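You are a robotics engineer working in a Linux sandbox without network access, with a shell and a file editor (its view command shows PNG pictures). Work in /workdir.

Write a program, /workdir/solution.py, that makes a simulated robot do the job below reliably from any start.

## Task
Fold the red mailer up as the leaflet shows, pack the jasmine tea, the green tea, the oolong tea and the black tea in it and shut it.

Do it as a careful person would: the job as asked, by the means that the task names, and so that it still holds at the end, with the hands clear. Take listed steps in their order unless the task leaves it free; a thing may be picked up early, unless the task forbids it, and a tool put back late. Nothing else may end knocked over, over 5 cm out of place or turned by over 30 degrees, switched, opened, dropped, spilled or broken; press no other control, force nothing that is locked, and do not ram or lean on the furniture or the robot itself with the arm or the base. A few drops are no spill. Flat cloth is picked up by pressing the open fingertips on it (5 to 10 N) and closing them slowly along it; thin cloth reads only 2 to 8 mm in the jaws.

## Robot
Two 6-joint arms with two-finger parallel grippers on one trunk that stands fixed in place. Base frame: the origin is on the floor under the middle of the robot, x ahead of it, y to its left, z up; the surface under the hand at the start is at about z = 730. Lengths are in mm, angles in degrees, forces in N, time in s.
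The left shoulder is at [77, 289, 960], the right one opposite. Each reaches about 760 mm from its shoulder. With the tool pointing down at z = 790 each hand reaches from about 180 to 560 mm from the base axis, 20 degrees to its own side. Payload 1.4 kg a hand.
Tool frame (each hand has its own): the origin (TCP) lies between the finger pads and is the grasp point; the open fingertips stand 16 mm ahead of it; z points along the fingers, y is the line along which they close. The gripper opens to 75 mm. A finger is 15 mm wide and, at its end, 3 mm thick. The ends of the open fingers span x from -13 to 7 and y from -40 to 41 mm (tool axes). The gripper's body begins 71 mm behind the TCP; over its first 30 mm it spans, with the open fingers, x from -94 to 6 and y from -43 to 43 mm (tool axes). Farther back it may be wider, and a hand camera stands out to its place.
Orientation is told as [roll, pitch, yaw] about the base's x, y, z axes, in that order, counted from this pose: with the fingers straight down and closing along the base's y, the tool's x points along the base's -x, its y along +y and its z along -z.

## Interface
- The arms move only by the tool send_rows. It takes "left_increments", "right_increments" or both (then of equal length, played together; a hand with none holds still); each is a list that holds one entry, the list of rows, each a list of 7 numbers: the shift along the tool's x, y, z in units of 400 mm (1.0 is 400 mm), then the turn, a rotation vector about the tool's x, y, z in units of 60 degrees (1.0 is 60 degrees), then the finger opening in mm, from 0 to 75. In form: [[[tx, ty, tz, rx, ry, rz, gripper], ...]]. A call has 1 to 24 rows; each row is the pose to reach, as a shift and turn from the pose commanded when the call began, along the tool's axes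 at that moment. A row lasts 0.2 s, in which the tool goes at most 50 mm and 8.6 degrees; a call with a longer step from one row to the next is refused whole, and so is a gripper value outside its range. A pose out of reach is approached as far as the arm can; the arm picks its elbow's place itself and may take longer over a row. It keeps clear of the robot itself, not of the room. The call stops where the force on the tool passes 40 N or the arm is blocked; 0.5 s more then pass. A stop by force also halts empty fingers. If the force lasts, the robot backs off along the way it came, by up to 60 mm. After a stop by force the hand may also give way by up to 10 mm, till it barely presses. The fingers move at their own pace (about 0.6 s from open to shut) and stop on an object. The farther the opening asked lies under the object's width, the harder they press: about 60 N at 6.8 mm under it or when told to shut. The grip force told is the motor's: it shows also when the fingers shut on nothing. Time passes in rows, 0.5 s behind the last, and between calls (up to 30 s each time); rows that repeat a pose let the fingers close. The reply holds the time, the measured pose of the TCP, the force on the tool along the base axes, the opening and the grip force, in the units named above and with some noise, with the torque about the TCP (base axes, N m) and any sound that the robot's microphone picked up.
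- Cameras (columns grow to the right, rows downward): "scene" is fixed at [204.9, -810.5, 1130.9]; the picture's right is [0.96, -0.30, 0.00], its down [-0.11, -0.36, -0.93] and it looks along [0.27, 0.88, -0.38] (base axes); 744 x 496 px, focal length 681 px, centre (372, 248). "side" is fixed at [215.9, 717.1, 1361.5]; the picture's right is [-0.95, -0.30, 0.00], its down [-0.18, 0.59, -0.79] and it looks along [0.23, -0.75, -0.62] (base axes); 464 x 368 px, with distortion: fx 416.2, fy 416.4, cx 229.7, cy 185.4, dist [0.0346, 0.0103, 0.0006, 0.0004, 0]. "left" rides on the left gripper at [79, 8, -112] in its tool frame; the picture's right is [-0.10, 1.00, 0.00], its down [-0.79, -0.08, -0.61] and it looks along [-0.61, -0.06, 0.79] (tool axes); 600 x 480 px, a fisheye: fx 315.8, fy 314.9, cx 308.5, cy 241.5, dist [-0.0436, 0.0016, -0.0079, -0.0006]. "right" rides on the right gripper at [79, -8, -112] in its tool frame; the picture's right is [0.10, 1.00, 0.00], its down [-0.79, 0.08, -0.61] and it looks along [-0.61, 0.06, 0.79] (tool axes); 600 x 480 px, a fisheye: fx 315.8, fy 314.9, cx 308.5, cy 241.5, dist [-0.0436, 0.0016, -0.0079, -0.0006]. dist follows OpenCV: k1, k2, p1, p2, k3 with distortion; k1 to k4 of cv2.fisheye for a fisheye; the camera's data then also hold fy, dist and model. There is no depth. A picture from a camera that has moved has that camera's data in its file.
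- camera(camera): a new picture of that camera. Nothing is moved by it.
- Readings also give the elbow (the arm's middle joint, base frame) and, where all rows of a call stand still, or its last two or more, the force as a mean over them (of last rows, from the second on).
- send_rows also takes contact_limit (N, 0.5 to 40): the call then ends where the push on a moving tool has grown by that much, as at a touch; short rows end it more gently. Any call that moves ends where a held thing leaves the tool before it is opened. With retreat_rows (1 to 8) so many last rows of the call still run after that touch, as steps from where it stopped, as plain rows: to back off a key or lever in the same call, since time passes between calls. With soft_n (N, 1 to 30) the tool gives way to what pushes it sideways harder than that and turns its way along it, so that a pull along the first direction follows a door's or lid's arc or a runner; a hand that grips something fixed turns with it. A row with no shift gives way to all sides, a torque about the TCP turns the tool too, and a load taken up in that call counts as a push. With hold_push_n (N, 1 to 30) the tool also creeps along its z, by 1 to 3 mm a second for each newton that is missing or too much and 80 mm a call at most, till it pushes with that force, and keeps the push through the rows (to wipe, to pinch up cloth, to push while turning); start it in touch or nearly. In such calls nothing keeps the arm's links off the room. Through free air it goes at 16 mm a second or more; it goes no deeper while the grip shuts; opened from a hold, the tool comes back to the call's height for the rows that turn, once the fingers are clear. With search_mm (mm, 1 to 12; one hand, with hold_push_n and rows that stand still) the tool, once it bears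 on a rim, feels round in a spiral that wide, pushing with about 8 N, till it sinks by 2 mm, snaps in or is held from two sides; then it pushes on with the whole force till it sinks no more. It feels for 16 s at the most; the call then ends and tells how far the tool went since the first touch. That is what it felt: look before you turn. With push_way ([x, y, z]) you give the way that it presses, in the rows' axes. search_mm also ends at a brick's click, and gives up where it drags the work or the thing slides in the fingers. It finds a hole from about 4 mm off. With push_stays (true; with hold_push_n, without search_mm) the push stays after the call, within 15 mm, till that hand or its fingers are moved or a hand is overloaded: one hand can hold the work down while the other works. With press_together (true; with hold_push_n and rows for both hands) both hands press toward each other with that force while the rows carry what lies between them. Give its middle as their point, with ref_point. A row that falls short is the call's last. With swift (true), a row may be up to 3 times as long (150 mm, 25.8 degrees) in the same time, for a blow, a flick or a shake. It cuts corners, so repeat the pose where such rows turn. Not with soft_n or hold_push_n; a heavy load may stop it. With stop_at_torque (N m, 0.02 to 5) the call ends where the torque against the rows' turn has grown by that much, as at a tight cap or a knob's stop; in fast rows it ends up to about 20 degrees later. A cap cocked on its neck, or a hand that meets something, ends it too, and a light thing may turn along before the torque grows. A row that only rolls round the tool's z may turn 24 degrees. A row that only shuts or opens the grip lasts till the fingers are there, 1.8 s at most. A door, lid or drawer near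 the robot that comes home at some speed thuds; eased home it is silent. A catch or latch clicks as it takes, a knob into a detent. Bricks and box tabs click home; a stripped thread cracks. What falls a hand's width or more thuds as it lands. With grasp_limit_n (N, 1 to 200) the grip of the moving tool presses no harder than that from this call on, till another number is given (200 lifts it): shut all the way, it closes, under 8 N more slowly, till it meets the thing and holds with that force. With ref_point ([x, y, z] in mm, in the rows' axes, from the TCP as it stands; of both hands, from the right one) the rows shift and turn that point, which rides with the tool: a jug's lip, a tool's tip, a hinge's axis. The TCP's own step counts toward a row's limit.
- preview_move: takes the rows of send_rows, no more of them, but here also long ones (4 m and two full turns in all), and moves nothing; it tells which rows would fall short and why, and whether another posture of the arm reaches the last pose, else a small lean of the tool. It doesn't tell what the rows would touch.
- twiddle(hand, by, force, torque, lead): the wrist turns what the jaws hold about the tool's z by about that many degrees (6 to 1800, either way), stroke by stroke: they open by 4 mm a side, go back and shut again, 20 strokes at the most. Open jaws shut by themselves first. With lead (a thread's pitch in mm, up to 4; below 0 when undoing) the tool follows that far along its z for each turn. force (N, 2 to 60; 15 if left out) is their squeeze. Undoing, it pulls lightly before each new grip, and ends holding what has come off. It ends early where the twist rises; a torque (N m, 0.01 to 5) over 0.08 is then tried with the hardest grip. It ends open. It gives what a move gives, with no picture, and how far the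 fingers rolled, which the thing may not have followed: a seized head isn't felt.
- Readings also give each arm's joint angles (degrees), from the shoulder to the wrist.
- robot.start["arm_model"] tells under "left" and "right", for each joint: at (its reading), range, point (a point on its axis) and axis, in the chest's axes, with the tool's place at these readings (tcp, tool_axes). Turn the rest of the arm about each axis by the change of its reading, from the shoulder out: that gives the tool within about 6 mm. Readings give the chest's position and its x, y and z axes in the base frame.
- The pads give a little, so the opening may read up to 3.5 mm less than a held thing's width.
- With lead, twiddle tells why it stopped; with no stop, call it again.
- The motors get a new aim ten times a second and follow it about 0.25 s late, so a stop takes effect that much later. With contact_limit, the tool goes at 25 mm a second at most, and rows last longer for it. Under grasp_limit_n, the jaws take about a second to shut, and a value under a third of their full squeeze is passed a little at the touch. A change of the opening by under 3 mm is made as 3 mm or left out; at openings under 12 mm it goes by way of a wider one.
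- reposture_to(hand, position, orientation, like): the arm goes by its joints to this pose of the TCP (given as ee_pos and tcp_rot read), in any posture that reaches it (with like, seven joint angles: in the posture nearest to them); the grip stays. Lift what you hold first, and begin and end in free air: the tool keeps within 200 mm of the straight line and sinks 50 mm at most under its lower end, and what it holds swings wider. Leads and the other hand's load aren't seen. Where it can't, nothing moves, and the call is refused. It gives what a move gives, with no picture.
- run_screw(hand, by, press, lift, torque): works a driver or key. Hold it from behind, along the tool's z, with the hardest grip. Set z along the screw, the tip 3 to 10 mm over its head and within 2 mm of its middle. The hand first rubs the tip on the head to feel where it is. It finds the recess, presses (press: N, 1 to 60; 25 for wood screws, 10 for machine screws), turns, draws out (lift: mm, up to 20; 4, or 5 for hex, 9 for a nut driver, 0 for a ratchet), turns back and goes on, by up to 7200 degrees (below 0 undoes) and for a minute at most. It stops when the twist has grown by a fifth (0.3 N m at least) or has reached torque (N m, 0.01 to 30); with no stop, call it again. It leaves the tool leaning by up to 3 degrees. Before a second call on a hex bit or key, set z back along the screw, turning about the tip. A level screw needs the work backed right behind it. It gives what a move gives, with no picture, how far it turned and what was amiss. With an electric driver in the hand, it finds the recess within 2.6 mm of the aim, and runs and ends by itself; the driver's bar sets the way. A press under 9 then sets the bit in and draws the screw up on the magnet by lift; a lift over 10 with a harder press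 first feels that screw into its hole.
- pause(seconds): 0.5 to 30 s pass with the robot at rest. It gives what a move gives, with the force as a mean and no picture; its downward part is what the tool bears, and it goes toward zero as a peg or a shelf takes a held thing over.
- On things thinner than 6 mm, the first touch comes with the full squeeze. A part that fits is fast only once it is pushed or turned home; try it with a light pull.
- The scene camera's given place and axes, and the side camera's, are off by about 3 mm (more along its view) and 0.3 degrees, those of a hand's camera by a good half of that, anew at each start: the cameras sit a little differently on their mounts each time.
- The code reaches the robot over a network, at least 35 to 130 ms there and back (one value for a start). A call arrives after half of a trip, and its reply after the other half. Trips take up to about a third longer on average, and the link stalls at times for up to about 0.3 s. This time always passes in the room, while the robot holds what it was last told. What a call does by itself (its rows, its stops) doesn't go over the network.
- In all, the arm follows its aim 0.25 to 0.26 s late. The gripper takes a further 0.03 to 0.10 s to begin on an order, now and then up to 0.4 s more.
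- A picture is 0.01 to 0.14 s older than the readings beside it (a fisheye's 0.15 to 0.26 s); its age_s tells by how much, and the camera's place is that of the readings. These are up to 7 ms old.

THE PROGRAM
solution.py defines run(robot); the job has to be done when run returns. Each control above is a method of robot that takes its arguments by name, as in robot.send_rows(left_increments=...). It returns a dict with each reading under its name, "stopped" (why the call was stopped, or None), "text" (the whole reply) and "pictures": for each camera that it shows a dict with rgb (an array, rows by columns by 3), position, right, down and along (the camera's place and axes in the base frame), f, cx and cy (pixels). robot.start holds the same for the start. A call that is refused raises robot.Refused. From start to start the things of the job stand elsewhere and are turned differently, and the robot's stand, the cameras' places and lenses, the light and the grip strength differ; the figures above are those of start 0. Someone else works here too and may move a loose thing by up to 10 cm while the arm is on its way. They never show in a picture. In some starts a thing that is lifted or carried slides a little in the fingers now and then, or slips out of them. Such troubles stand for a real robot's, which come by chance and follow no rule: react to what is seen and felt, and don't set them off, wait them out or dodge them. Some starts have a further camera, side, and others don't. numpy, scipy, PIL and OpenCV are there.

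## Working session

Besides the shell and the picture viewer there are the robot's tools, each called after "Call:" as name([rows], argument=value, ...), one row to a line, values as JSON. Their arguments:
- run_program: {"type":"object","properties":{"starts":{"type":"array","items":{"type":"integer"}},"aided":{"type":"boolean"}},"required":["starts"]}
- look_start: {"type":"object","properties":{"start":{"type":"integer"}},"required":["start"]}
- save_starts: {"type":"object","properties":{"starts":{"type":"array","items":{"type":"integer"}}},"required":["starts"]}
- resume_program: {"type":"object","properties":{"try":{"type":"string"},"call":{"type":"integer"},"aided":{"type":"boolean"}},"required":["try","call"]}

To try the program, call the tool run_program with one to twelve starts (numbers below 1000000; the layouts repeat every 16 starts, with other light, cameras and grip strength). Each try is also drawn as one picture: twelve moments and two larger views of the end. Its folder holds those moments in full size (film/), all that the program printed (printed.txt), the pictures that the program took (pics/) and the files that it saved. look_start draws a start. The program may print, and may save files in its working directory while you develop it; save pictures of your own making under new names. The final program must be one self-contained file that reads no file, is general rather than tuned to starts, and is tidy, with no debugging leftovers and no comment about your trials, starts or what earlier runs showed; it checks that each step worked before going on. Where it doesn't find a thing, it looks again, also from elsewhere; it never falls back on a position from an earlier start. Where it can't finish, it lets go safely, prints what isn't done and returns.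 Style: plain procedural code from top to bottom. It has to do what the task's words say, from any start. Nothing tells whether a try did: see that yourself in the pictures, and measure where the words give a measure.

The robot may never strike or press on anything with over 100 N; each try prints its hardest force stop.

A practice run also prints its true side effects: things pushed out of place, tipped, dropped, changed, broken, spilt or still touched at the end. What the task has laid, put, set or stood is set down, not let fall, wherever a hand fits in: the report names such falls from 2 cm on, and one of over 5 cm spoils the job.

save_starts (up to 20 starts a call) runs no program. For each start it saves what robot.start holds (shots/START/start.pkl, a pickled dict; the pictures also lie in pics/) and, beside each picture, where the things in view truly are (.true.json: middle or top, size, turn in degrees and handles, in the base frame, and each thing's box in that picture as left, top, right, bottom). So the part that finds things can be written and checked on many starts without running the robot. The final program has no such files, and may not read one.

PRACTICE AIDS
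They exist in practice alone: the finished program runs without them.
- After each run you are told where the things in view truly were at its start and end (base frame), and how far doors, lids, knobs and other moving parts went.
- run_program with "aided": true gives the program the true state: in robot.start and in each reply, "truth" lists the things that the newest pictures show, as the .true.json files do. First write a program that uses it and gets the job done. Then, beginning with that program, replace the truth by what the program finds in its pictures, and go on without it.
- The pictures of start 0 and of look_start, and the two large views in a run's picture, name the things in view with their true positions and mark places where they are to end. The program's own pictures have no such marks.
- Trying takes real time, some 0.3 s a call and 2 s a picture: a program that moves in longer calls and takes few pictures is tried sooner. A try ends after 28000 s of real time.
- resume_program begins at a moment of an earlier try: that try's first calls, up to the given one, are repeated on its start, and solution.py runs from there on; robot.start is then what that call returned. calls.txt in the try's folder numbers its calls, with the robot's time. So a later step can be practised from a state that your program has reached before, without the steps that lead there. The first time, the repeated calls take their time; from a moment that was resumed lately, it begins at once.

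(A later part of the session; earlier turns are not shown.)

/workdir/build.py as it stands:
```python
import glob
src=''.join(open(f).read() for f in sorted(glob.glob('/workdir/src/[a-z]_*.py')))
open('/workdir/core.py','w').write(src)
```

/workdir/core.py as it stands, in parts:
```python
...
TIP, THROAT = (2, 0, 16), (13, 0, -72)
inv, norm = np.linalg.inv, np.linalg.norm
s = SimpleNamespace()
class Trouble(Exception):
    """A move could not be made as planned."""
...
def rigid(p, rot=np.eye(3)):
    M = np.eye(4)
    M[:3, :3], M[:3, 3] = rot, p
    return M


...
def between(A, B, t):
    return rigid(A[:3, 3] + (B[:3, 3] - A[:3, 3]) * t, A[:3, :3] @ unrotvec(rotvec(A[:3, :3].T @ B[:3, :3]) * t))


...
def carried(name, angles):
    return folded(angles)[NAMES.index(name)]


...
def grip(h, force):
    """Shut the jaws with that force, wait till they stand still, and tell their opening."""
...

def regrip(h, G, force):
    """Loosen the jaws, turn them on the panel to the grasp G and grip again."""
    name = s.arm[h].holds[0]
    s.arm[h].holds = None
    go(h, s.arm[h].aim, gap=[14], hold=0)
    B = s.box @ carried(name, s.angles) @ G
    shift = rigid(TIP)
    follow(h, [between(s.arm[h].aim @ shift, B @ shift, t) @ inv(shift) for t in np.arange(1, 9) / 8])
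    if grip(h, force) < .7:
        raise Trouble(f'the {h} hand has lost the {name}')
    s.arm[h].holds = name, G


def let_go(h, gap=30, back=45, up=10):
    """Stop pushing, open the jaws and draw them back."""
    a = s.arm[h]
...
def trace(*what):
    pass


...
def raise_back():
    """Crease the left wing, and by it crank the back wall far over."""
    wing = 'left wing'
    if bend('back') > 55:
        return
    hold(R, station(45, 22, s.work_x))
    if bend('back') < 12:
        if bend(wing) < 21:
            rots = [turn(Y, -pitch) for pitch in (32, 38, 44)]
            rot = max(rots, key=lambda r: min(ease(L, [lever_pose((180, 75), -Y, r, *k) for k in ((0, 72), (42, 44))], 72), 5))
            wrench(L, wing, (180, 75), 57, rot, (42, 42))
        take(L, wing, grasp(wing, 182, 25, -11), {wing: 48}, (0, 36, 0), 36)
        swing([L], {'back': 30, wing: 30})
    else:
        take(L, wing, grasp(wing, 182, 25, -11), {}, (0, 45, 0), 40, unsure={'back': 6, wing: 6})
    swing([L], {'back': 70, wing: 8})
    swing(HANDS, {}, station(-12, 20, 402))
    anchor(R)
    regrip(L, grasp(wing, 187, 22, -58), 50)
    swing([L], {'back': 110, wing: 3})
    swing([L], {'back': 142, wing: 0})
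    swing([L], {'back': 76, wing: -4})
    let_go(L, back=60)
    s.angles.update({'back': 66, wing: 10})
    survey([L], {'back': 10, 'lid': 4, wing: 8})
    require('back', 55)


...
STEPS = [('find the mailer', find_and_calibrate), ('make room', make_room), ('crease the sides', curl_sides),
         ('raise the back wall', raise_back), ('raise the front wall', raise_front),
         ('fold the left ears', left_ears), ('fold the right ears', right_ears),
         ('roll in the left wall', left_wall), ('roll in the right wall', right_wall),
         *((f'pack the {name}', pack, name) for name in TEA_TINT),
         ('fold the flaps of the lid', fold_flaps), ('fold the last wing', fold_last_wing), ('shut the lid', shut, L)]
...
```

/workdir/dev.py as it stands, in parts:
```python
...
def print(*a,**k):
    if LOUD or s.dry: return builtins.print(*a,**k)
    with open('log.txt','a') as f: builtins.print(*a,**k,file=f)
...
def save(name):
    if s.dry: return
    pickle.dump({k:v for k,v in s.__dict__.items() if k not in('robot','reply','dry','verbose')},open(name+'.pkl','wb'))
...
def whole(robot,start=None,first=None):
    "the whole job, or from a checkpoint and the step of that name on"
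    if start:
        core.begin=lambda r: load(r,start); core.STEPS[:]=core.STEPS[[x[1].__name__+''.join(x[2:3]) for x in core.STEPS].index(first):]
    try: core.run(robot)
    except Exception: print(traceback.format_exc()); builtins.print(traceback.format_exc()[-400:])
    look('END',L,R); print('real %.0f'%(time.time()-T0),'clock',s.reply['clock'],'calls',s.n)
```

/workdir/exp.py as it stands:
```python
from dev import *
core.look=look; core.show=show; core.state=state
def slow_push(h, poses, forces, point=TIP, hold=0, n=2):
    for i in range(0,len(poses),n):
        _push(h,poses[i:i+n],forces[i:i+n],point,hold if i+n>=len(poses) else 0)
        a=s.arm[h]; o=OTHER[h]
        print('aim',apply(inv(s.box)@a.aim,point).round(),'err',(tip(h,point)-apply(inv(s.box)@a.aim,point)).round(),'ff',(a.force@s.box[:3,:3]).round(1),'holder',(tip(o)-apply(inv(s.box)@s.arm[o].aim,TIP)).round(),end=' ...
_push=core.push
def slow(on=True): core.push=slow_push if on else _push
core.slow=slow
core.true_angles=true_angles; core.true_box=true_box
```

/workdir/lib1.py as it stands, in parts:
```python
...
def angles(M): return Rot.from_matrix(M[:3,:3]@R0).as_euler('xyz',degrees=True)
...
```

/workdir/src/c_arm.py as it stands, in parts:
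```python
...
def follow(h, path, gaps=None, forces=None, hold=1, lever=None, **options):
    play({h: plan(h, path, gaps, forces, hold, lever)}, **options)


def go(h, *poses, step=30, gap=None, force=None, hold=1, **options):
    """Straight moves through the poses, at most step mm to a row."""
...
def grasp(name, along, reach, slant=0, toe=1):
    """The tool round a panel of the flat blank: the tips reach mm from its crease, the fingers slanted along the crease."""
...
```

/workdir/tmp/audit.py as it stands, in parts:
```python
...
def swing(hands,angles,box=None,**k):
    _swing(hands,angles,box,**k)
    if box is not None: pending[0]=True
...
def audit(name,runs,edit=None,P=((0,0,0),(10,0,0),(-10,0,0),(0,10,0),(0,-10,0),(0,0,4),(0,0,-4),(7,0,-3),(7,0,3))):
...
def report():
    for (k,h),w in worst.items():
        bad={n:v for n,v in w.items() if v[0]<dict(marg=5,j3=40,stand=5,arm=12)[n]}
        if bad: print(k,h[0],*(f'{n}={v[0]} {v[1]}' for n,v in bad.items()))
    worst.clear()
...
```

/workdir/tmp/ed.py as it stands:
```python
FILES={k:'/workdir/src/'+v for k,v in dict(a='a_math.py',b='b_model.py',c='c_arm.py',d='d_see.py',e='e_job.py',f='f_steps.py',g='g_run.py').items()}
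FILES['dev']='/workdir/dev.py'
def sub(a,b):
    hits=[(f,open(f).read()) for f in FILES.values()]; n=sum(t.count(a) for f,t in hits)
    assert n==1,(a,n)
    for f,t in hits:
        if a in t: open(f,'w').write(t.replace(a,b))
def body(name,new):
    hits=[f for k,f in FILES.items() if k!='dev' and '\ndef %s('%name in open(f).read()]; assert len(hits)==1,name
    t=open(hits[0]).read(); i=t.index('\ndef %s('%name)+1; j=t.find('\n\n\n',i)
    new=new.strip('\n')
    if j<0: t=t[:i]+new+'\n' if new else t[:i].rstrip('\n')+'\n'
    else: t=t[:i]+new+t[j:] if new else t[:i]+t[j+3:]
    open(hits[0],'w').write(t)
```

```bash
cd /workdir; awk '/## right_wall/,0' runs/117_start35/log.txt | cut -c1-220 | head -30; echo; awk '/## right_wall/,0' runs/117_start34/log.txt | cut -c1-220 | head -22
```

```text
## right_wall call 462 t 671.6 real 959
  sv 466 off [-7.  0.] 0.0 moved 0 0 q 0.87 1s 
took l [-3.6 90.1 32.7] g 7.4 37.9 F [-4.9, 3.7, 1.5]  T 418 25 -16  ri=59 li=94 lt=87 rfe=89 lfe=90 lo=90 rbe=61 lbe=90
swung l [-3.  89.5 31.8] g 7.4 37.7 F [-2.6, 5.0, 3.8]  T 411 -26 13  li=94 lt=87 rfe=89 lfe=90 lo=90 lbe=90 front=91 back=91 lw=8 lid=5
  sv 480 off [-6.  3.] -0.2 moved 1 1 q 0.97 1s back 89/91 lw 24/8 rbe 62/61?
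over r [ 49.1 -54.5  43.7] g 0.0 28.1 F [1.5, -0.8, 1.9]  T 412 -26 13  li=94 lt=87 rfe=89 lfe=90 lo=90 rbe=172 back=91 lid=5
  sv 493 off [-5.  2.] 0.0 moved 2 0 q 0.86 1s back 89/91? lw 24/8 rbe 92/93
  sv 497 off [-5.  4.] -0.0 moved 3 0 q 0.90 1s lw 24/8
took r [ -10.  -172.2   25.3] g 1.6 52.8 F [3.5, -0.2, 0.8]  T 412 -26 13  ri=57 li=94 lt=87 rfe=89 lfe=90 lo=90 lbe=90 front=91 lw=8
swung r [  -8.6 -157.8   57.6] g 1.6 53.2 F [2.2, -1.4, -4.7]  T 412 -26 14 1 ri=51 li=94 ro=24 lt=87 rfe=89 lfe=90 lo=90 rbe=93 lbe=90 lw=8
swung r [  -9.8 -131.9   81.2] g 1.6 52.6 F [0.2, -1.9, -3.5]  T 412 -26 13 1 ri=38 li=94 ro=51 lt=87 rfe=89 lfe=90 lo=90 lbe=90 lw=8
swung r [ -13.1 -116.6  101.7] g 1.8 52.3 F [-4.2, -15.8, 4.4]  T 410 -24 12 9 ri=60 li=91 ro=41 lt=90 rfe=89 lfe=90 lo=90 lbe=90
swung r [ -11.9 -132.8   74.3] g 1.6 53.3 F [4.7, 3.4, -2.5]  T 410 -21 13 1 ri=54 li=91 ro=40 lt=89 rfe=89 lfe=90 lo=90 rbe=93 lbe=90
  sv 511 off [-5.  5.] -0.0 moved 6 0 q 0.91 1s front 88/91 back 88/91 lw 24/8 ro 21/22 ri 63/62
TROUBLE the crease of the right outer stands at only 21 degrees [('right_wall', 1765), ('roll_side', 1662), ('require', 1040)] T 410 -21 13  ri=62 rt=1 ro=22 lt=89 lfe=90 lo=90 rbe=93 front=91 back=91 lw=8
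  sv 531 off [-6.  3.] 0.3 moved 2 0 q 0.93 3s front 91/91 back 89/91? lid 7/5 tuck 2/0 lw 10/8 rfe 86/89 rbe 91/93 ro 21/22 ri 64/62 rw 2/0
  sv 535 off [-5.  4.] 0.2 moved 1 0 q 0.93 1s 
took l [ 1.1 89.  34.5] g 7.4 39.1 F [3.5, -4.9, -0.3]  T 410 -20 12  li=93 lt=88 rfe=89 lfe=90 lo=90 front=91 back=91 lw=8 lid=5
  sv 544 off [-5.  4.] -0.1 moved 3 0 q 0.93 1s back 89/91 rbe 91/93?
  sv 548 off [-5.  4.] 0.0 moved 0 0 q 0.86 1s 
took r [ -13.1 -154.3   50.9] g 1.6 52.9 F [3.0, 0.1, 0.2]  T 408 -19 13  ri=63 li=93 ro=22 lt=88 rfe=89 lfe=90 lo=90 rbe=93 lw=8
swung r [ -13.6 -155.9   56.5] g 1.6 53.3 F [3.6, 0.8, -3.7]  T 408 -18 13 1 ri=49 li=93 ro=26 lt=88 rfe=89 lfe=90 lo=90 rbe=93 lw=8
swung r [ -14.3 -130.4   80.4] g 1.6 53.0 F [0.0, -2.0, -4.6]  T 407 -18 13 1 ri=36 li=93 ro=52 lt=88 rfe=89 lfe=90 lo=90 lw=8
swung r [ -17.  -118.4   95.4] g 1.6 53.3 F [-3.5, -13.8, -0.7]  T 405 -16 12 8 ri=66 rt=1 li=90 ro=39 lt=91 rfe=89 lfe=90 lo=90 rbe=93
swung r [ -17.5 -132.2   72.1] g 1.6 53.3 F [5.2, 3.4, -2.7]  T 403 -15 13 1 ri=53 li=90 ro=42 lt=90 rfe=89 lfe=90 lo=90 lw=8
  sv 562 off [-4.  5.] 0.2 moved 8 0 q 0.91 1s front 88/91 back 89/91 ro 24/24 ri 61/61
TROUBLE the crease of the right outer stands at only 24 degrees [('right_wall', 1765), ('roll_side', 1662), ('require', 1040)] T 402 -15 13 1 ri=61 ro=24 lt=90 lfe=90 lo=90 rbe=93 front=91 back=91 lw=8
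  sv 582 off [-6.  4.] 0.5 moved 1 1 q 0.93 3s front 92/91 back 89/90? lid 7/5 tuck 2/0 lw 10/8 rfe 86/89 rbe 91/93 ro 23/24 ri 63/61 rw 1/0
  sv 586 off [-5.  4.] 0.5 moved 1 0 q 0.94 1s 
took l [ 0.5 89.4 34.9] g 7.5 38.2 F [-1.1, 2.6, -0.6]  T 402 -12 12  li=91 lt=89 rfe=89 lfe=90 lo=90 front=91 back=90 lw=8 lid=5

## right_wall call 419 t 610.6 real 874
  sv 423 off [-2. -2.] -0.0 moved 1 1 q 0.85 0s 
took l [-1.7 89.5 33.9] g 7.8 17.3 F [-2.9, 0.2, 0.5]  T 418 31 -14  rfe=88 ri=58 rbe=59 lfe=90 lo=90 li=91 lbe=90 lt=90
swung l [-0.3 90.3 32.1] g 7.8 17.8 F [-2.9, 4.9, 2.8]  T 408 -22 13  rfe=88 front=91 back=91 lfe=90 lo=90 li=91 lbe=90 lw=11 lt=90
  sv 436 off [-5. -1.] -0.6 moved 2 1 q 0.97 1s back 90/91 rbe 60/59?
over r [ 49.3 -55.6  43.5] g 0.0 22.4 F [3.2, -0.2, -1.9]  T 409 -21 14  rfe=88 rbe=171 back=91 lfe=90 lo=90 li=91 lt=90
  sv 449 off [-4. -0.] -0.9 moved 1 0 q 0.83 1s back 89/91? rbe 88/92
  sv 453 off [-5. -2.] -0.5 moved 2 0 q 0.91 0s 
took r [ -13.3 -170.2   23.2] g 1.6 52.1 F [0.7, -0.4, 1.2]  T 409 -21 14  rfe=88 ri=57 front=91 lfe=90 lo=90 li=91 lw=11 lt=90
swung r [ -13.3 -157.2   56.1] g 1.6 51.4 F [1.5, -0.9, -4.7]  T 409 -22 14 1 rfe=88 ro=22 ri=53 rbe=92 lfe=90 lo=90 li=91 lw=11 lt=90
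swung r [ -13.  -132.2   80.8] g 1.6 51.7 F [-1.1, -2.0, -3.6]  T 409 -22 14 1 rfe=88 ro=48 ri=40 lfe=90 lo=90 li=91 lw=11 lt=90
swung r [-13.1 -87.2  91.3] g 1.6 52.2 F [-5.0, -6.8, -0.2]  T 409 -22 14 1 rfe=89 ro=85 rt=-2 ri=24 rbe=92 lfe=90 lo=90 li=91 lt=90
swung r [ -12.4 -132.2   75.5] g 1.6 52.0 F [4.3, 2.9, -2.1]  T 409 -22 14  rfe=88 ro=49 rt=-1 ri=48 rbe=92 lfe=90 lo=90 li=91 lt=90
  sv 467 off [-3.  1.] 0.1 moved 3 1 q 0.82 0s front 93/91 back 90/91? ro 40/40 ri 48/49
(160, 59) r [  32.6 -160.7   55.3] g 47.6 0.0 F [2.8, -1.4, -5.8]  T 409 -22 14  ro=41 ri=55 rbe=92 lfe=90 lo=90 li=91 lw=11 lt=90
(130, 68) r [  34.7 -131.5   66.9] g 47.6 0.1 F [3.8, -1.0, -4.8]  T 409 -22 14  rfe=88 ro=53 rt=2 ri=70 rbe=92 lfe=90 lo=90 li=91 lt=90
(103, 68) r [  35.2 -105.2   66.4] g 50.7 0.0 F [5.0, -1.0, -4.0]  T 409 -22 14  rfe=88 ro=61 rt=4 ri=84 rbe=92 lfe=90 lo=90 li=91 lt=90
(74, 62) r [ 37.5 -78.2  62. ] g 50.7 0.1 F [2.4, -2.6, -2.4]  T 409 -22 14  rfe=90 ro=90 rt=2 ri=70 rbe=92 lfe=90 lo=90 li=91 lt=90
(73, 50) r [ 37.5 -75.5  53. ] g 47.6 0.3 F [-1.1, -1.4, -2.7]  T 409 -22 14  rfe=90 ro=90 rt=5 ri=92 rbe=92 lfe=90 lo=90 li=91 lt=90
(74, 42) r [ 37.2 -76.5  44.2] g 37.8 0.6 F [-0.2, -1.8, -3.6]  T 409 -22 14  rfe=90 ro=90 rt=8 ri=113 rbe=92 lfe=90 lo=90 li=91 lt=90
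(76.5, 36) r [ 37.2 -77.6  38.3] g 32.4 0.5 F [-2.3, -2.6, 3.9]  T 409 -22 14  rfe=90 ro=90 rt=8 ri=125 rbe=92 lfe=90 lo=90 li=91 lt=90
(84.5, 31) r [ 37.3 -85.2  35.8] g 14.8 12.8 F [-4.6, -3.9, 7.0]  T 409 -22 14  rfe=90 ro=90 rt=24 ri=137 rbe=90 lfe=90 lo=90 li=91 lt=90
```

```bash
cd /workdir; for k in 28 29 30 31 32 33 34 35 36 37 38 39; do echo -n "$k: "; awk '/^##/{printf "%s ", substr($2,1,9)} /lid=/{match($0,/lid=-?[0-9]+/); v=substr($0,RSTART+4,RLENGTH-4); if(v!=p) printf "%s ", v; p=v} /## pack/{exit}' runs/117_start$k/log.txt; echo; done; awk '/## raise_back/,/## raise_front/' runs/117_start33/log.txt | cut -c1-200;  awk '/## raise_back/,/## right_ears/' runs/117_start37/log.txt | cut -c1-200
```

```text
28: find_and_ make_room curl_side raise_bac 13 11 9 7 8 2 raise_fro 1 left_ears right_ear left_wall right_wal -8 pack 
29: find_and_ make_room curl_side raise_bac 14 12 10 2 raise_fro 1 left_ears right_ear left_wall right_wal -10 pack 
30: find_and_ make_room curl_side raise_bac 14 12 10 2 raise_fro 1 left_ears right_ear left_wall right_wal pack 
31: find_and_ make_room curl_side raise_bac 14 12 10 2 raise_fro 1 left_ears right_ear left_wall right_wal pack 
32: find_and_ make_room curl_side raise_bac 14 11 10 2 raise_fro 1 left_ears right_ear left_wall right_wal pack 
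33: find_and_ make_room curl_side raise_bac 14 12 9 raise_fro 8 left_ears right_ear left_wall 7 right_wal 5 6 
34: find_and_ make_room curl_side raise_bac 14 11 10 2 raise_fro 1 left_ears right_ear left_wall right_wal pack 
35: find_and_ make_room curl_side raise_bac 14 11 8 9 8 raise_fro left_ears 7 right_ear left_wall right_wal 5 6 
36: find_and_ make_room curl_side raise_bac 14 12 10 2 raise_fro 1 left_ears right_ear left_wall right_wal pack 
37: find_and_ make_room curl_side raise_bac 14 11 10 7 6 7 8 9 11 raise_fro 6 left_ears right_ear 
38: find_and_ make_room curl_side raise_bac 13 11 10 2 raise_fro 1 left_ears right_ear left_wall right_wal pack 
39: find_and_ make_room curl_side raise_bac 14 12 10 2 raise_fro 1 left_ears right_ear left_wall right_wal pack 
## raise_back call 153 t 228.9 real 284
swung r [   0.9 -169.    24. ] g 1.8 35.8 F [-5.1, -1.6, 4.2]  T 365 45 22  li=57 ri=58
  sv 159 off [-6.  2.] -0.5 moved 2 0 q 0.99 1s 
top l [180.5  76.3  -0.1] g 48.9 0.8 F [-3.5, 2.8, 22.2]  T 364 45 22  ri=58 lw=49
top l [184.3  79.   -0.3] g 43.7 6.0 F [-3.0, 2.5, 21.0]  T 363 45 22  ri=58 lw=68
  sv 179 off [-5.  1.] -0.3 moved 1 0 q 0.93 1s lw 31/31
  sv 183 off [-6.  0.] -0.5 moved 1 0 q 0.93 1s 
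took l [183.8  99.4  20.5] g 1.8 35.5 F [3.9, 2.7, -0.7]  T 363 45 22  ri=58 lw=48
swung l [159.6 105.8  70.9] g 1.8 36.3 F [6.9, 1.1, -3.2]  T 359 44 23 2 ri=59 back=15 lw=29 lid=14
swung l [ 99.  107.8 116.8] g 1.8 35.9 F [4.5, 2.0, -3.4]  T 358 44 23  ri=58 lw=9 lid=12
swung l [ 99.9 108.9 118.3] g 1.8 35.9 F [-4.1, 3.1, 4.1]  T 403 -10 21  ri=58 lw=9 lid=12
swung l [ 22.9 119.3 133.1] g 1.6 58.1 F [-0.1, 6.5, 7.5]  T 410 -12 20 4 li=57 ro=2 ri=58 rbe=-2 rfe=2 lw=9
swung l [-37.4 124.   82.9] g 1.8 57.9 F [-2.5, 3.8, 6.4]  T 414 -16 19 1 li=57 ro=1 ri=58 rbe=-2 lw=2
swung l [ 96.4 123.2 121.1] g 1.6 57.9 F [-7.7, 3.0, 2.1]  T 415 -16 19 1 ro=-5 ri=62 rbe=-1 rfe=1 lw=1 lid=9
  sv 204 off [-6.  2.] -0.5 moved 8 1 q 0.95 1s back 66/15? lid 8/8 lw 16/15
## raise_front call 204 t 304.2 real 404
## raise_back call 157 t 238.3 real 294
swung r [  -0.8 -169.8   22.5] g 1.9 33.0 F [-4.8, -0.3, 3.6]  T 371 39 21  li=57 ri=58
  sv 163 off [6. 2.] 0.3 moved 5 1 q 0.91 1s 
top l [183.6  80.7  -2.8] g 46.0 6.3 F [-2.5, 4.5, 19.2]  T 370 39 21  ri=58 lw=46
top l [183.4  79.4  -2.7] g 43.9 8.2 F [-1.0, 2.7, 18.6]  T 370 39 21  ri=58 lw=66
  sv 183 off [6. 1.] 0.6 moved 1 0 q 0.90 1s lw 32/32
  sv 187 off [6. 2.] 0.3 moved 1 0 q 0.88 0s 
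took l [181.3  98.4  18.6] g 1.9 33.2 F [-5.2, 1.2, 2.5]  T 370 39 21  ri=58 lw=48
swung l [158.  106.8  69.3] g 1.9 33.3 F [6.1, 1.6, -4.0]  T 365 39 22 2 back=15 ri=58 lw=29 lid=14
swung l [ 97.1 107.9 118.4] g 1.9 33.5 F [4.4, 1.8, -2.9]  T 365 39 22 1 li=57 ri=58 lw=8 lid=11
swung l [ 97.9 108.8 117.5] g 1.9 33.1 F [-3.7, 2.2, 2.1]  T 391 -17 21 1 li=57 ri=58 lw=8 lid=10
TROUBLE the left hand has lost the left wing [('raise_back', 1584), ('regrip', 1223)] T 397 -16 19  rfe=1 li=57 ri=58 lw=29
  sv 219 off [6. 3.] 0.4 moved 1 1 q 0.94 3s front 1/1 back 21/21 lid -1/-0? tuck -1/0? lfe -0/0 lbe -0/0 lo -0/0 li 57/57 lw 30/29 rfe 2/1 rbe 0/1 ro -0/0 ri 58/58 rw -0/0
  sv 223 off [7. 4.] 0.4 moved 1 0 q 0.90 1s ri 57/58
took r [  -9.3 -172.3   26.2] g 1.9 33.2 F [6.1, -2.5, -2.3]  T 398 -15 19  rfe=1 li=57 back=21 ri=57
swung r [  -7.9 -177.8   26.1] g 1.9 33.5 F [5.4, -1.7, 0.4]  T 372 36 21  rfe=1 li=57 back=21 ri=58
  sv 233 off [7. 4.] 0.1 moved 6 1 q 0.86 1s back 21/21? lw 29/29
took l [167.5 105.   57.8] g 1.9 34.2 F [-3.2, 1.9, 1.8]  T 373 36 21  rfe=1 back=21 ri=58 lw=29
swung l [100.1 109.5 117.8] g 1.9 33.5 F [4.7, 0.9, -4.4]  T 371 36 21  rfe=1 li=57 ri=58 lw=9 lid=7
swung l [ 99.2 109.2 117.1] g 1.9 33.5 F [-2.8, 2.5, 3.7]  T 395 -19 20  rfe=1 li=57 ri=57 lw=9 lid=7
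TROUBLE the left hand has lost the left wing [('raise_back', 1584), ('regrip', 1223)] T 397 -19 19 2 rfe=2 ro=2 li=57 ri=57 lw=62 lid=6
  sv 264 off [7. 3.] 0.8 moved 2 0 q 0.95 4s front 1/1 back 26/26 lid -0/-0? tuck -1/0? lfe -0/0 lbe -1/0 lo -1/0 li 58/57 lw 30/31 rfe 1/1 rbe 0/1 ro -0/0 ri 58/57 rw -1/0
  sv 268 off [7. 4.] 0.9 moved 1 0 q 0.92 1s ri 58/57
took r [  -9.8 -172.2   25.3] g 1.9 33.3 F [4.7, -0.7, 1.3]  T 398 -18 19  rfe=1 li=57 back=26 ri=57
swung r [  -9.5 -177.8   25.3] g 1.9 33.5 F [6.1, -1.2, 0.4]  T 371 35 21  rfe=1 li=57 back=26 ri=58
  sv 279 off [6. 3.] 0.1 moved 6 1 q 0.87 1s back 26/26? lw 30/31
took l [162.6 103.   66.4] g 1.9 33.3 F [5.0, 2.6, -0.3]  T 371 35 21  rfe=1 back=25 ri=59 lw=30
swung l [ 98.6 107.4 118.2] g 1.9 32.6 F [5.3, 0.2, -4.8]  T 369 35 21  rfe=1 ro=-1 li=57 ri=59 lw=9 lid=7
swung l [ 96.6 107.6 116.6] g 1.9 32.9 F [-4.0, 2.2, 3.1]  T 392 -19 20 1 rfe=1 li=57 ri=58 lw=9 lid=7
TROUBLE the left hand has lost the left wing [('raise_back', 1584), ('regrip', 1223)] T 400 -18 18  rfe=1 li=57 ri=58 rbe=1 lw=29
  sv 310 off [7. 3.] 0.6 moved 4 1 q 0.94 3s front 0/1 back 24/25 lid 1/1? tuck 1/0? lfe -0/0 lbe -0/0 lo -1/0 li 58/57 lw 30/29 rfe 1/1 rbe 1/1 ro -0/0 ri 58/58 rw 1/0
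  sv 314 off [8. 4.] 0.7 moved 2 0 q 0.92 1s ri 58/58
took r [ -10.2 -172.5   24.9] g 1.9 33.0 F [-0.1, 1.0, 1.0]  T 400 -18 18  rfe=1 li=57 back=25 ri=57 rbe=1
swung r [ -10.4 -177.3   24.5] g 1.9 33.1 F [6.4, -1.3, 0.5]  T 370 34 21  rfe=1 li=57 back=25 ri=58 rbe=1
  sv 324 off [7. 3.] 0.9 moved 7 1 q 0.87 1s back 24/25? lw 29/29
took l [164.5 103.3  65.8] g 1.9 32.5 F [-1.0, 0.0, 0.2]  T 370 34 21  rfe=1 back=25 ri=58 rbe=1 lw=29
swung l [ 98.1 107.1 120.3] g 1.9 33.1 F [3.4, 1.0, -3.9]  T 368 34 21  rfe=1 li=57 ri=58 rbe=1 lw=8 lid=8
swung l [ 94.6 107.5 119.6] g 1.9 33.4 F [-2.5, 1.4, 3.1]  T 390 -18 20  rfe=1 ro=1 li=57 ri=56 rbe=1 lw=8 lid=9
swung l [  6.3 116.  119.4] g 5.5 7.7 F [3.2, -0.7, 1.4]  T 399 -20 18 2 rfe=2 ro=2 li=57 ri=58 rbe=1 lw=35
swung l [-46.1 120.3  71.3] g 5.9 10.4 F [-1.4, 2.6, 4.2]  T 399 -21 18 1 ro=1 li=57 ri=58 lw=36
swung l [ 84.9 113.4 125.4] g 4.8 5.5 F [-6.8, 2.7, 0.3]  T 405 -21 17  rfe=1 li=57 ri=58 lw=35 lid=11
  sv 344 off [9. 3.] 0.7 moved 12 2 q 0.97 1s back 59/25? lid 6/6 lw 15/28
## raise_front call 344 t 507.1 real 618
swung r [ -14.2 -175.4   24.2] g 1.9 33.2 F [4.0, -1.1, -0.1]  T 394 25 9  rfe=1 back=59 ri=58 lw=28 lid=6
  sv 351 off [7. 5.] 0.6 moved 5 0 q 0.93 1s 
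top l [-50.4  48.3  -1.3] g 61.5 4.5 F [-4.1, 0.6, 21.6]  T 394 25 9  front=31 rfe=1 li=57 ri=58
top l [-45.3  46.3  -1.3] g 61.9 5.8 F [-3.1, 0.0, 20.4]  T 394 26 9  front=52 rfe=1 li=57 ri=58
top l [-49.2  48.4  -1.3] g 53.1 5.4 F [-3.9, 0.9, 19.5]  T 394 26 9  front=64 rfe=1 li=57 ri=58
  sv 377 off [7. 6.] 0.6 moved 2 0 q 0.92 1s front 30/30
over l [-19.7  43.   24.5] g 35.3 1.2 F [-8.6, 5.0, 10.5]  T 400 27 7  front=142 lfe=-7 rfe=-7 back=58 ri=58
  sv 390 off [9. 4.] 1.3 moved 8 1 q 0.88 1s front 74/76
forced l [-10.4  29.6  14.6] g 0.0 28.3 F [-7.9, -0.7, 23.1]  T 399 27 7  front=161 lfe=-56 rfe=-56 back=57 ri=58
  sv 400 off [4. 3.] 1.0 moved 5 0 q 0.91 1s front 90/90 back 57/57 lfe -34/-34 rfe -34/-34
## left_ears call 400 t 588.5 real 734
swung r [ -11.5 -171.9   24.2] g 1.9 32.8 F [-5.5, 1.7, 3.4]  T 397 -14 18 1 front=90 rfe=-34 back=57 ri=57 lw=28 lid=6
  sv 406 off [6. 1.] 0.4 moved 3 2 q 0.93 1s back 57/57 lw 15/28
over l [-49.1  57.9  26.7] g 0.0 28.8 F [4.7, -1.9, -1.9]  T 411 -22 15  front=108 lfe=4 rfe=-34 lt=1 li=56 ri=58
  sv 423 off [10.  4.] 1.5 moved 18 2 q 0.69 5s front 75/114? lfe 89/5
over l [66.2 55.  32.3] g 0.0 28.1 F [-0.3, 0.4, -3.1]  T 409 -21 16  rfe=-34 back=43 lbe=165 ri=58 lw=28 lid=6
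  sv 439 off [6. 2.] 0.7 moved 7 0 q 0.89 1s back 43/43? lfe 89/5 lbe 97/89
## right_ears call 439 t 647.0 real 826
```

```bash
cd /workdir; for k in 28 29 30 31 32 34 35 36 38 39; do echo "$k: "; awk '/## raise_back/,/## raise_front/' runs/117_start$k/log.txt | grep -A30 "^took l" | grep -v "^##" | cut -c1-150 | sed -E 's/ (li|ri|rfe|rbe|ro|lo|lfe)=-?[0-9]+//g' | tail -n +4 | head -12; done
```

```text
28: 
swung l [ 97.4 108.6 115.3] g 1.5 50.9 F [-4.2, 1.5, 2.8]  T 414 -13 21 1 lw=8 lid=9
TROUBLE the left hand has lost the left wing [('raise_back', 1584), ('regrip', 1223)] T 416 -13 20 5 lw=59 lid=7
  sv 212 off [-15.   6.] -0.0 moved 2 0 q 0.96 3s front 0/0 back 21/22 lid 1/-0? tuck -0/0? lfe -1/-0 lbe 0/0 lo -0/0 li 58/57 lw 30/30 rfe 1/1 rbe 1/
  sv 216 off [-15.   6.] -0.0 moved 1 0 q 0.94 1s ri 58/58
took r [  -9.8 -171.8   27.2] g 1.5 51.3 F [-3.9, -0.3, 1.3]  T 418 -12 20  back=22
swung r [  -6.9 -175.3   27.9] g 1.5 51.3 F [5.3, -0.1, 1.0]  T 395 42 21  back=22
  sv 226 off [-14.   8.] -0.0 moved 7 1 q 0.92 1s back 21/22? lw 30/30
took l [167.8 103.3  57.8] g 1.5 50.9 F [0.4, 0.7, 3.1]  T 396 42 21  lw=30 back=22
swung l [ 98.  107.6 118.4] g 1.5 50.9 F [5.4, 0.8, -4.2]  T 393 42 22  lw=8 lid=8
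swung l [ 96.5 108.5 117.8] g 1.5 51.3 F [-5.3, 2.6, 3.3]  T 414 -12 21 1 lw=9 lid=8
swung l [ 13.3 109.8 125.8] g 1.5 51.4 F [3.9, 0.9, 3.1]  T 415 -13 21 5 lw=6
swung l [-40.6 111.7  86.3] g 1.5 51.4 F [1.5, 2.0, 4.7]  T 415 -13 21 5 lw=4
29: 
swung l [ 97.4 108.7 117.9] g 1.8 37.0 F [-4.3, 1.8, 3.1]  T 397 -10 22 1 lw=8 lid=10
swung l [ 14.6 110.1 127.3] g 1.6 59.6 F [2.7, 0.7, 3.4]  T 399 -11 21 5 rt=1 lw=5
swung l [-41.6 112.1  87.5] g 1.6 59.7 F [0.7, 0.9, 5.6]  T 399 -11 21 5 lw=4
swung l [ 89.3 111.9 123. ] g 1.6 59.2 F [-8.8, 1.5, -0.2]  T 403 -10 20 3 lbe=-1 lw=-3 lid=2
  sv 208 off [ 0. -1.] 0.1 moved 3 0 q 0.98 1s back 65/15? lid 3/1 lw 14/12
30: 
swung l [ 97.6 108.5 117.4] g 1.8 34.7 F [-4.4, 1.7, 3.3]  T 401 -11 21 1 lid=10 lw=8
swung l [ 14.  110.7 125.6] g 1.6 56.2 F [3.2, 0.4, 2.7]  T 402 -11 21 5 lw=6
swung l [-40.3 114.3  83.9] g 1.6 55.5 F [-0.3, 2.4, 6.2]  T 402 -12 21 4 lw=2
swung l [ 88.7 114.5 119. ] g 1.6 55.3 F [-7.8, 1.4, -1.5]  T 406 -10 19 2 lid=2 lbe=-1 lw=-3
  sv 208 off [-3.  1.] 0.6 moved 2 0 q 0.93 1s back 65/15? lid 4/1 lw 14/13
31: 
swung l [ 96.9 108.3 117.3] g 1.8 33.7 F [-4.1, 2.4, 2.1]  T 403 -11 22 1 lid=10 lw=8
swung l [ 16.2 111.2 128.4] g 1.6 55.0 F [2.6, 1.9, 3.9]  T 409 -12 20 5 rt=1 lw=7
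swung l [-39.2 116.5  84.6] g 1.6 55.3 F [0.3, 1.8, 6.1]  T 408 -14 21 4 lw=4
swung l [ 90.6 115.2 118.7] g 1.6 54.9 F [-7.6, 0.9, -2.3]  T 413 -13 19 2 lid=2 lbe=-1 lw=-2
  sv 223 off [-6.  1.] -0.5 moved 5 1 q 0.91 1s back 66/16? lid 3/1 lw 16/15
32: 
swung l [100.6 110.3 116.1] g 1.9 36.4 F [-4.2, 2.7, 2.5]  T 397 -7 21 1 lw=10 lid=10
swung l [ 16.2 113.7 127.4] g 1.5 59.6 F [2.9, 3.3, 4.5]  T 400 -8 20 5 lw=7 rt=1
swung l [-37.6 116.1  87.6] g 1.7 59.5 F [-1.3, 3.6, 5.8]  T 400 -9 20 6 lw=6
swung l [ 89.7 116.9 120.8] g 1.5 59.5 F [-9.5, 2.5, -1.4]  T 402 -9 20 3 lbe=-1 lw=-2 lid=2
  sv 222 off [ 2. -2.] -0.3 moved 3 0 q 0.94 1s back 67/15? lid 2/1 lw 16/15
34: 
swung l [ 97.3 109.4 116.3] g 1.6 52.3 F [-4.9, 2.0, 2.9]  T 398 -8 22 1 lw=8 lid=10
swung l [ 14.4 110.6 125.6] g 1.6 51.8 F [4.6, -0.5, 1.2]  T 401 -10 21 5 rt=1 lw=6
swung l [-39.3 111.8  87.3] g 1.6 51.6 F [0.5, 1.1, 6.1]  T 401 -11 21 6 lw=6
swung l [ 88.3 112.7 121.8] g 1.6 52.2 F [-9.2, 1.0, -2.4]  T 405 -10 20 3 lbe=-1 lw=-4 lid=2
  sv 210 off [-3. -0.] -0.1 moved 1 0 q 0.98 1s back 66/15? lid 2/1 lw 15/14
35: 
swung l [ 98.8 107.9 117.9] g 1.6 53.3 F [-3.9, 2.8, 2.7]  T 406 -14 21 1 lw=9 lid=8
TROUBLE the left hand has lost the left wing [('raise_back', 1584), ('regrip', 1223)] T 411 -14 19  lw=29
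  sv 214 off [-5.  4.] 0.1 moved 3 1 q 0.93 3s front 1/1 back 22/22 lid -0/-0? tuck 1/0? lfe -1/0 lbe 0/0 lo -0/0 li 57/57 lw 30/29 rfe 1/1 rbe 0/1 ro
  sv 218 off [-5.  4.] 0.1 moved 0 0 q 0.92 1s ri 58/58
took r [ -10.2 -171.2   24.7] g 1.6 52.7 F [2.0, -0.3, 0.3]  T 412 -14 19  back=22
swung r [  -8.6 -175.3   24.4] g 1.6 53.0 F [5.1, -0.4, -0.5]  T 383 40 21  back=22
  sv 228 off [-5.  3.] 0.1 moved 7 1 q 0.90 1s back 22/22? lw 30/29
took l [170.6 104.3  61.5] g 1.6 52.6 F [4.8, 2.4, -0.1]  T 384 40 21  back=22 lw=30
swung l [103.1 107.5 121.5] g 1.6 53.0 F [5.3, 2.3, -2.0]  T 383 40 21  lw=9 lid=9
swung l [ 99.4 105.9 120.3] g 1.6 53.2 F [-3.6, 1.5, 4.0]  T 403 -16 20  lw=8 lid=9
swung l [  8.8 117.3 120.2] g 5.6 9.6 F [3.0, 0.4, 1.6]  T 409 -18 19 1 lw=34
swung l [-36.9 127.4  83. ] g 1.6 52.8 F [-3.3, 3.5, 7.0]  T 413 -19 19  lw=5
36: 
swung l [100.9 108.3 117.6] g 1.8 35.0 F [-3.8, 2.2, 2.9]  T 392 -11 21  lid=10 lw=9
swung l [ 15.  111.  125.4] g 1.6 56.1 F [3.9, -0.2, 0.6]  T 393 -11 21 5 lw=6
swung l [-39.5 111.5  87.2] g 1.6 56.2 F [0.9, 1.8, 5.0]  T 392 -11 21 6 lw=5
swung l [ 90.5 113.  121. ] g 1.6 55.6 F [-7.7, 1.9, -1.2]  T 397 -10 20 3 lbe=-1 lid=2 lw=-3
  sv 202 off [11. -2.] -0.0 moved 7 0 q 0.90 1s back 67/15? lid 3/1 lw 13/13
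38: 
swung l [ 96.8 109.1 116. ] g 1.9 35.9 F [-4.3, 1.9, 2.8]  T 391 -12 22 1 lw=7 lid=10
swung l [ 14.5 110.  126.4] g 1.6 57.3 F [3.2, 2.1, 3.0]  T 393 -13 21 5 rt=1 lw=6
swung l [-39.9 112.3  85.9] g 1.6 56.1 F [0.9, 1.3, 5.3]  T 393 -14 21 5 lw=5
swung l [ 87.9 112.4 121.3] g 1.6 56.9 F [-8.0, 0.8, -0.7]  T 397 -13 20 3 lbe=-1 lw=-4 lid=2
  sv 193 off [ 6. -1.] 0.1 moved 0 0 q 0.96 1s back 66/15? lid 3/1 lw 14/13
39: 
swung l [ 97.3 106.9 116.9] g 1.8 36.7 F [-3.6, 2.0, 3.0]  T 395 -14 21 1 lw=8 lid=10
swung l [ 16.7 109.2 127.8] g 1.4 58.9 F [1.9, 0.7, 3.0]  T 400 -14 20 6 lw=7 rt=1
swung l [-39.  112.   87.4] g 1.4 59.2 F [1.0, 1.6, 4.7]  T 399 -14 20 6 lw=6
swung l [ 89.  113.9 120.3] g 1.4 59.9 F [-7.4, 1.1, -1.6]  T 403 -13 19 3 lw=-3 lid=2 lbe=-1
  sv 223 off [2. 3.] 0.2 moved 3 1 q 0.97 1s back 67/15? lid 3/1 lw 14/13
```

```bash
cd /workdir/tmp; cat > e2.py <<'EOF'
from ed import *
body('regrip','''
def regrip(h, G, force):
    """Loosen the jaws, push them deeper onto the panel, turn them about their tips to the grasp G and grip again."""
    a = s.arm[h]
    name, a.holds = a.holds[0], None
    last = s.box @ carried(name, s.angles) @ G @ rigid(TIP)
    first = rigid(last[:3, 3], a.aim[:3, :3])
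    go(h, a.aim, gap=[14], hold=0)
    go(h, first @ inv(rigid(TIP)), step=8, hold=0)
    follow(h, [between(first, last, t) @ inv(rigid(TIP)) for t in np.arange(1, 9) / 8])
    if grip(h, force) < .7:
        raise Trouble(f'the {h} hand has lost the {name}')
    trace('regripped', h)
    a.holds = name, G
''')
sub("grasp(wing, 187, 22, -58)","grasp(wing, 182, 5, -58)")
sub("""    swing([L], {'back': 76, wing: -4})
""","""    swing([L], {'back': 108, 'lid': -28})
    swing([L], {'back': 76, 'lid': -5, wing: -4})
""")
sub("""    s.angles.update({'back': 66, wing: 10})""","""    s.angles.update({'back': 66, wing: 10})""")
EOF
python e2.py; cd ..; python build.py; cat tmp/a2.py; sed -n 1,60p tmp/audit.py; ls runs/117_start37/*.pkl | grep /c; grep "## raise_back" runs/117_start{28,33,35,37}/log.txt
```

```text
from audit import *
P=((0,0,0),(10,0,0),(-10,0,0),(7,0,-4),(7,0,4),(0,-10,0))
runs=['/workdir/runs/116_start16']
print('back'); audit('raise_back',runs,P=P); report()
def lid(): s.angles['lid']=-13
print('flaps'); audit('fold_flaps',runs,lid,P=P); report()
def mv():
    D=core.station(8,-8,392)@inv(s.box); s.box=D@s.box
    for h,a in s.arm.items():
        if a.holds: a.aim=D@a.aim; a.aim_q=a.q=a.motors=inverse(a.true,a.aim,a.aim_q)
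print('last'); audit('fold_last_wing',runs,mv,P=P); report()
print('shut'); audit('shut',runs,mv,P=P); report()
"dry audit of reach margins: audit.py step [step...]"
import sys,glob,re; sys.path.insert(0,'/workdir')
import dev
from dev import *
s.dry=True
class Rb: start={}
worst={}; shift=[np.eye(4)]; tag=['']
def site():
    st=[f for f in traceback.extract_stack() if f.filename.endswith('core.py') and f.name not in('send','follow','go','travel','play','push','lead','approach','plan','within_limits')]
    return ' '.join(f'{f.name}:{f.lineno}' for f in st[-3:])
def send(plans,**kw):
    for h,rows in plans.items():
        a=s.arm[h]; w=worst.setdefault((site(),h),dict(marg=(99,''),j3=(999,''),stand=(999,''),arm=(999,'')))
        other=balls_now(OTHER[h])
        for r in rows:
            b=arm_balls(a.true,r.q,r.gap); t=arm_balls(a.read,r.told,r.gap)
            d=np.degrees(np.minimum(r.q-a.range[:,0],a.range[:,1]-r.q))
            for k,v,x in (('marg',d.min(),' j%d'%(d.argmin()+1)),('j3',np.degrees(min(r.q[2],r.told[2])),''),('arm',ball_gap(b,other),''),('stand',(np.hypot(np.maximum(t[:,0]-170,0),np.maximum(t[:,2]-850,0))-t[:,3]).min(),'')): w[k]=min(w[k],(round(v),tag[0]+x))
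        a.q=a.motors=r.q; a.gap=r.gap
core.send=send
def rest(h):
    a=s.arm[h]; a.command=forward(a.read,a.motors)[0]; a.aim,a.aim_q,a.force,a.way=tool(h),a.q,np.zeros(3),np.zeros(6)
core.rest=rest
core.opening=lambda h: (50 if 'wrench' in site() else 7.5) if s.arm[h].gap<1 else s.arm[h].gap
core.require=lambda *a: None
pending=[True]
_swing=core.swing
def swing(hands,angles,box=None,**k):
    _swing(hands,angles,box,**k)
    if box is not None: pending[0]=True
core.swing=swing
def survey(*a,**k):
    if pending[0] and not any(s.arm[h].holds for h in HANDS if False):
        D=shift[0]; s.box=rigid(D[:3,3])@s.box@rigid(0,D[:3,:3]); pending[0]=False
    return SimpleNamespace(moved=False)
core.survey=survey
def bear(h,poses):
    follow(h,poses,hold=0); rest(h); s.heard+=1
core.bear=bear; core.flatten=lambda h: None
def fold(h,name,along,radius,table,enough):
    if bend(name)<enough: core.sweep(h,name,along,radius,table); survey()
core.fold=fold
def audit(name,runs,edit=None,P=((0,0,0),(10,0,0),(-10,0,0),(0,10,0),(0,-10,0),(0,0,4),(0,0,-4),(7,0,-3),(7,0,3))):
    for d in runs:
        m=re.search(r'## %s.* call (\d+)'%name,open(d+'/log.txt').read())
        if not m: continue
        for p in P:
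            load(Rb,f'{d}/c{m[1]}.pkl'); s.box=s.box@rigid([0,0,0]); shift[0]=rigid([p[0],p[1],0],turn(Z,p[2])); pending[0]=name in('fold_last_wing','shut'); tag[0]=d[-2:]+str(p).replace(' ','')
            if edit: edit()
            try: getattr(core,name)(*([L] if name=='shut' else []))
            except Trouble as e:
                st=[f for f in traceback.extract_tb(sys.exc_info()[2]) if f.filename.endswith('core.py')]
                print('  FAIL',tag[0],e,' '.join(f'{f.name}:{f.lineno}' for f in st[:3]))
def report():
    for (k,h),w in worst.items():
        bad={n:v for n,v in w.items() if v[0]<dict(marg=5,j3=40,stand=5,arm=12)[n]}
        if bad: print(k,h[0],*(f'{n}={v[0]} {v[1]}' for n,v in bad.items()))
    worst.clear()
if __name__=='__main__':
    for name in sys.argv[1:]:
runs/117_start37/c157.pkl
runs/117_start37/c2.pkl
runs/117_start37/c344.pkl
runs/117_start37/c36.pkl
runs/117_start37/c400.pkl
runs/117_start37/c439.pkl
runs/117_start37/c72.pkl
runs/117_start28/log.txt:## raise_back call 152 t 242.8 real 289
runs/117_start33/log.txt:## raise_back call 153 t 228.9 real 284
runs/117_start35/log.txt:## raise_back call 151 t 224.5 real 282
runs/117_start37/log.txt:## raise_back call 157 t 238.3 real 294
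```

```bash
cd /workdir; cat >> dev.py <<'EOF'
def part(robot,first,last=None,run=None):
    "resume: the checkpoint of this start whose clock matches, from step first to step last"
    import glob,re
    k=os.getcwd().split('start')[-1].split('/')[0]; found=None
    for f in sorted(glob.glob('/workdir/runs/%s_start%s*/log.txt'%(run or '*',k)))[-12:]:
        for m in re.finditer(r'## (\w+) ?([a-z ]*?) call (\d+) t ([\d.]+)',open(f).read()):
            if m[1]+m[2]==first and abs(float(m[4])-robot.start['clock'])<1.5 and os.path.exists(os.path.dirname(f)+'/c%s.pkl'%m[3]) and not found: found=os.path.dirname(f)+'/c%s.pkl'%m[3]
    builtins.print('from',found)
    names=[x[1].__name__+''.join(x[2:3]) for x in core.STEPS]
    if last: core.STEPS[:]=core.STEPS[:names.index(last)+1]
    whole(robot,found,first)
    if last: save('c%d'%(s.n))
EOF
cat > solution.py <<'EOF'
import sys; sys.path.insert(0,'/workdir')
from exp import *
def run(robot): s.keep=0; part(robot,'raise_back','raise_back')
EOF
cd tmp; cat > a3.py <<'EOF'
from audit import *
P=((0,0,0),(10,0,0),(-10,0,0),(7,0,-4),(7,0,4),(0,-10,0))
runs=['/workdir/runs/117_start37']
print('back'); audit('raise_back',runs,P=P); report()
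EOF
time python a3.py
```

```text
back
real	0m5.906s
user	0m5.180s
sys	0m0.240s
```

Call:
resume_program(try="117_start37", call=157, aided=true)

```text
start 37: the program ran to its end; ended at 317 s after 55 calls; force stops 0; side effects: present right inner is still touched; picture: runs/118_start37/film.png
truly, at the start (base frame, mm): red mailer middle [415.0, 71.0, 731.0], turned -120.0 degrees; jasmine tea middle [356.0, 379.0, 740.0], turned 64.0 degrees; red mailer inside top [418.0, 69.0, 732.0], turned -120.0 degrees; green tea middle [425.0, -173.0, 740.0], turned 81.0 degrees; oolong tea middle [625.0, 275.0, 740.0], turned 138.0 degrees; black tea middle [582.0, -200.0, 740.0], turned -122.0 degrees; red mailer front wall middle [341.0, 114.0, 731.0], turned to 0.0 degrees (shut 90.0, open 0.0); red mailer left front ear middle [399.0, 212.0, 731.0], turned to -0.0 degrees (shut 90.0, open 0.0); red mailer right front ear middle [285.0, 14.0, 731.0], turned to -0.0 degrees (shut 90.0, open 0.0); red mailer left outer wall middle [476.0, 177.0, 731.0], turned to -0.0 degrees (shut 90.0, open 0.0); red mailer left wall top middle [492.0, 204.0, 731.0], turned to 0.0 degrees (shut 90.0, open 0.0); red mailer right outer wall middle [354.0, -34.0, 731.0], turned to -0.0 degrees (shut 90.0, open 0.0); red mailer left inner wall middle [507.0, 232.0, 731.0], turned to 0.0 degrees (shut 90.0, open 0.0); red mailer right wall top middle [338.0, -62.0, 731.0], turned to 0.0 degrees (shut 90.0, open 0.0); red mailer back wall middle [489.0, 29.0, 731.0], turned to -0.0 degrees (shut 90.0, open 0.0); red mailer left back ear middle [545.0, 128.0, 731.0], turned to 0.0 degrees (shut 90.0, open 0.0)
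truly, at the end (base frame, mm): red mailer middle [399.0, -18.0, 731.0], turned -71.0 degrees; jasmine tea middle [356.0, 379.0, 740.0], turned 64.0 degrees; red mailer inside top [402.0, -17.0, 733.0], turned -71.0 degrees; green tea middle [450.0, 357.0, 740.0], turned 98.0 degrees; oolong tea middle [625.0, 275.0, 740.0], turned 138.0 degrees; black tea middle [613.0, -196.0, 740.0], turned -90.0 degrees; red mailer right inner wall middle [454.0, -181.0, 755.0], turned to 57.2 degrees (shut 90.0, open 0.0); red mailer right wall top middle [448.0, -164.0, 731.0], turned to -1.0 degrees (shut 90.0, open 0.0); red mailer right outer wall middle [438.0, -133.0, 731.0], turned to -0.0 degrees (shut 90.0, open 0.0); red mailer left lid wing middle [456.0, 111.0, 839.0], turned to 12.3 degrees (shut 90.0, open 0.0); red mailer right back ear middle [499.0, -104.0, 757.0], turned to -1.1 degrees (shut 90.0, open 0.0); red mailer right front ear middle [356.0, -153.0, 732.0], turned to 1.4 degrees (shut 90.0, open 0.0); red mailer tuck flap middle [522.0, 24.0, 911.0], turned to 0.3 degrees (shut 90.0, open 0.0); red mailer right lid wing middle [527.0, -84.0, 837.0], turned to 0.2 degrees (shut 90.0, open 0.0); red mailer lid middle [493.0, 14.0, 836.0], turned to -0.4 degrees (shut 90.0, open 0.0); red mailer left back ear middle [425.0, 111.0, 757.0], turned to -1.0 degrees (shut 90.0, open 0.0)
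truly, parts that move: red mailer front wall turns from 90 (shut) to 0 (open) degrees: 0 at the start, 0 to 0.9 on the way, 0.9 at the end; red mailer left front ear turns from 90 (shut) to 0 (open) degrees: -0 at the start, -0 to 0.1 on the way, 0.1 at the end; red mailer right front ear turns from 90 (shut) to 0 (open) degrees: -0 at the start, -0 to 2.1 on the way, 1.4 at the end; red mailer left outer wall turns from 90 (shut) to 0 (open) degrees: -0 at the start, -2.1 to 3.6 on the way, -2.1 at the end; red mailer left wall top turns from 90 (shut) to 0 (open) degrees: 0 at the start, -0.4 to 12.6 on the way, -0.3 at the end; red mailer right outer wall turns from 90 (shut) to 0 (open) degrees: -0 at the start, -2.1 to 7 on the way, -0 at the end; red mailer left inner wall turns from 90 (shut) to 0 (open) degrees: 0 at the start, 0 to 121.3 on the way, 56.6 at the end; red mailer right wall top turns from 90 (shut) to 0 (open) degrees: 0 at the start, -1 to 13.8 on the way, -1 at the end
from /workdir/runs/117_start37/c157.pkl
The mailer is folded, packed and shut.
```

```bash
cd /workdir; cut -c1-170 runs/118_start37/log.txt | tail -n +8
```

```text
took l [180.9  99.1  18.4] g 1.9 33.5 F [-4.7, 1.1, 2.8]  T 370 39 21 1 ri=58 lw=48
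swung l [157.6 107.   68.7] g 1.9 34.0 F [6.2, 1.8, -3.7]  T 365 39 22 2 back=15 ri=58 lw=29 lid=14
swung l [ 97.4 107.7 116.8] g 1.9 33.2 F [5.1, 1.2, -5.6]  T 365 39 22  li=57 ri=58 lw=8 lid=11
swung l [ 98.2 109.  118. ] g 1.9 33.2 F [-3.7, 1.7, 2.5]  T 391 -15 21 1 li=57 ri=58 lw=8 lid=9
regripped l [104.2  97.5 119.2] g 1.7 54.2 F [-0.9, 4.4, 3.7]  T 399 -16 18 6 rfe=1 ro=2 li=57 rt=2 ri=58 lw=9 lid=13
swung l [ 23.6  96.6 129.1] g 1.7 54.0 F [1.1, 5.0, 5.6]  T 400 -17 18 8 rfe=2 ro=3 li=57 rt=3 ri=58 rbe=-3 lw=10
swung l [-30.  103.   85.9] g 1.7 53.9 F [0.3, 4.8, 6.9]  T 398 -19 19 7 lo=-2 ro=7 li=57 ri=57 rbe=-9 lw=8
swung l [ 62.7 104.4 115.5] g 1.7 53.9 F [-6.1, 3.6, -0.5]  T 398 -18 19 3 rfe=2 ro=2 li=57 ri=58 rbe=-2 lw=3 lid=-4
swung l [ 91.6 104.5 113. ] g 1.7 54.1 F [-9.0, 2.3, -0.8]  T 399 -18 19 3 rfe=1 li=57 ri=59 rbe=-1 lw=-2 lid=-2
  sv 210 off [10.  4.] 0.3 moved 5 1 q 0.95 1s back 68/47? lid -0/-0 lw 13/12
END T 399 -18 19  rfe=1 ri=57 rbe=-1 lw=12
real 343 clock 315.8 calls 212
```

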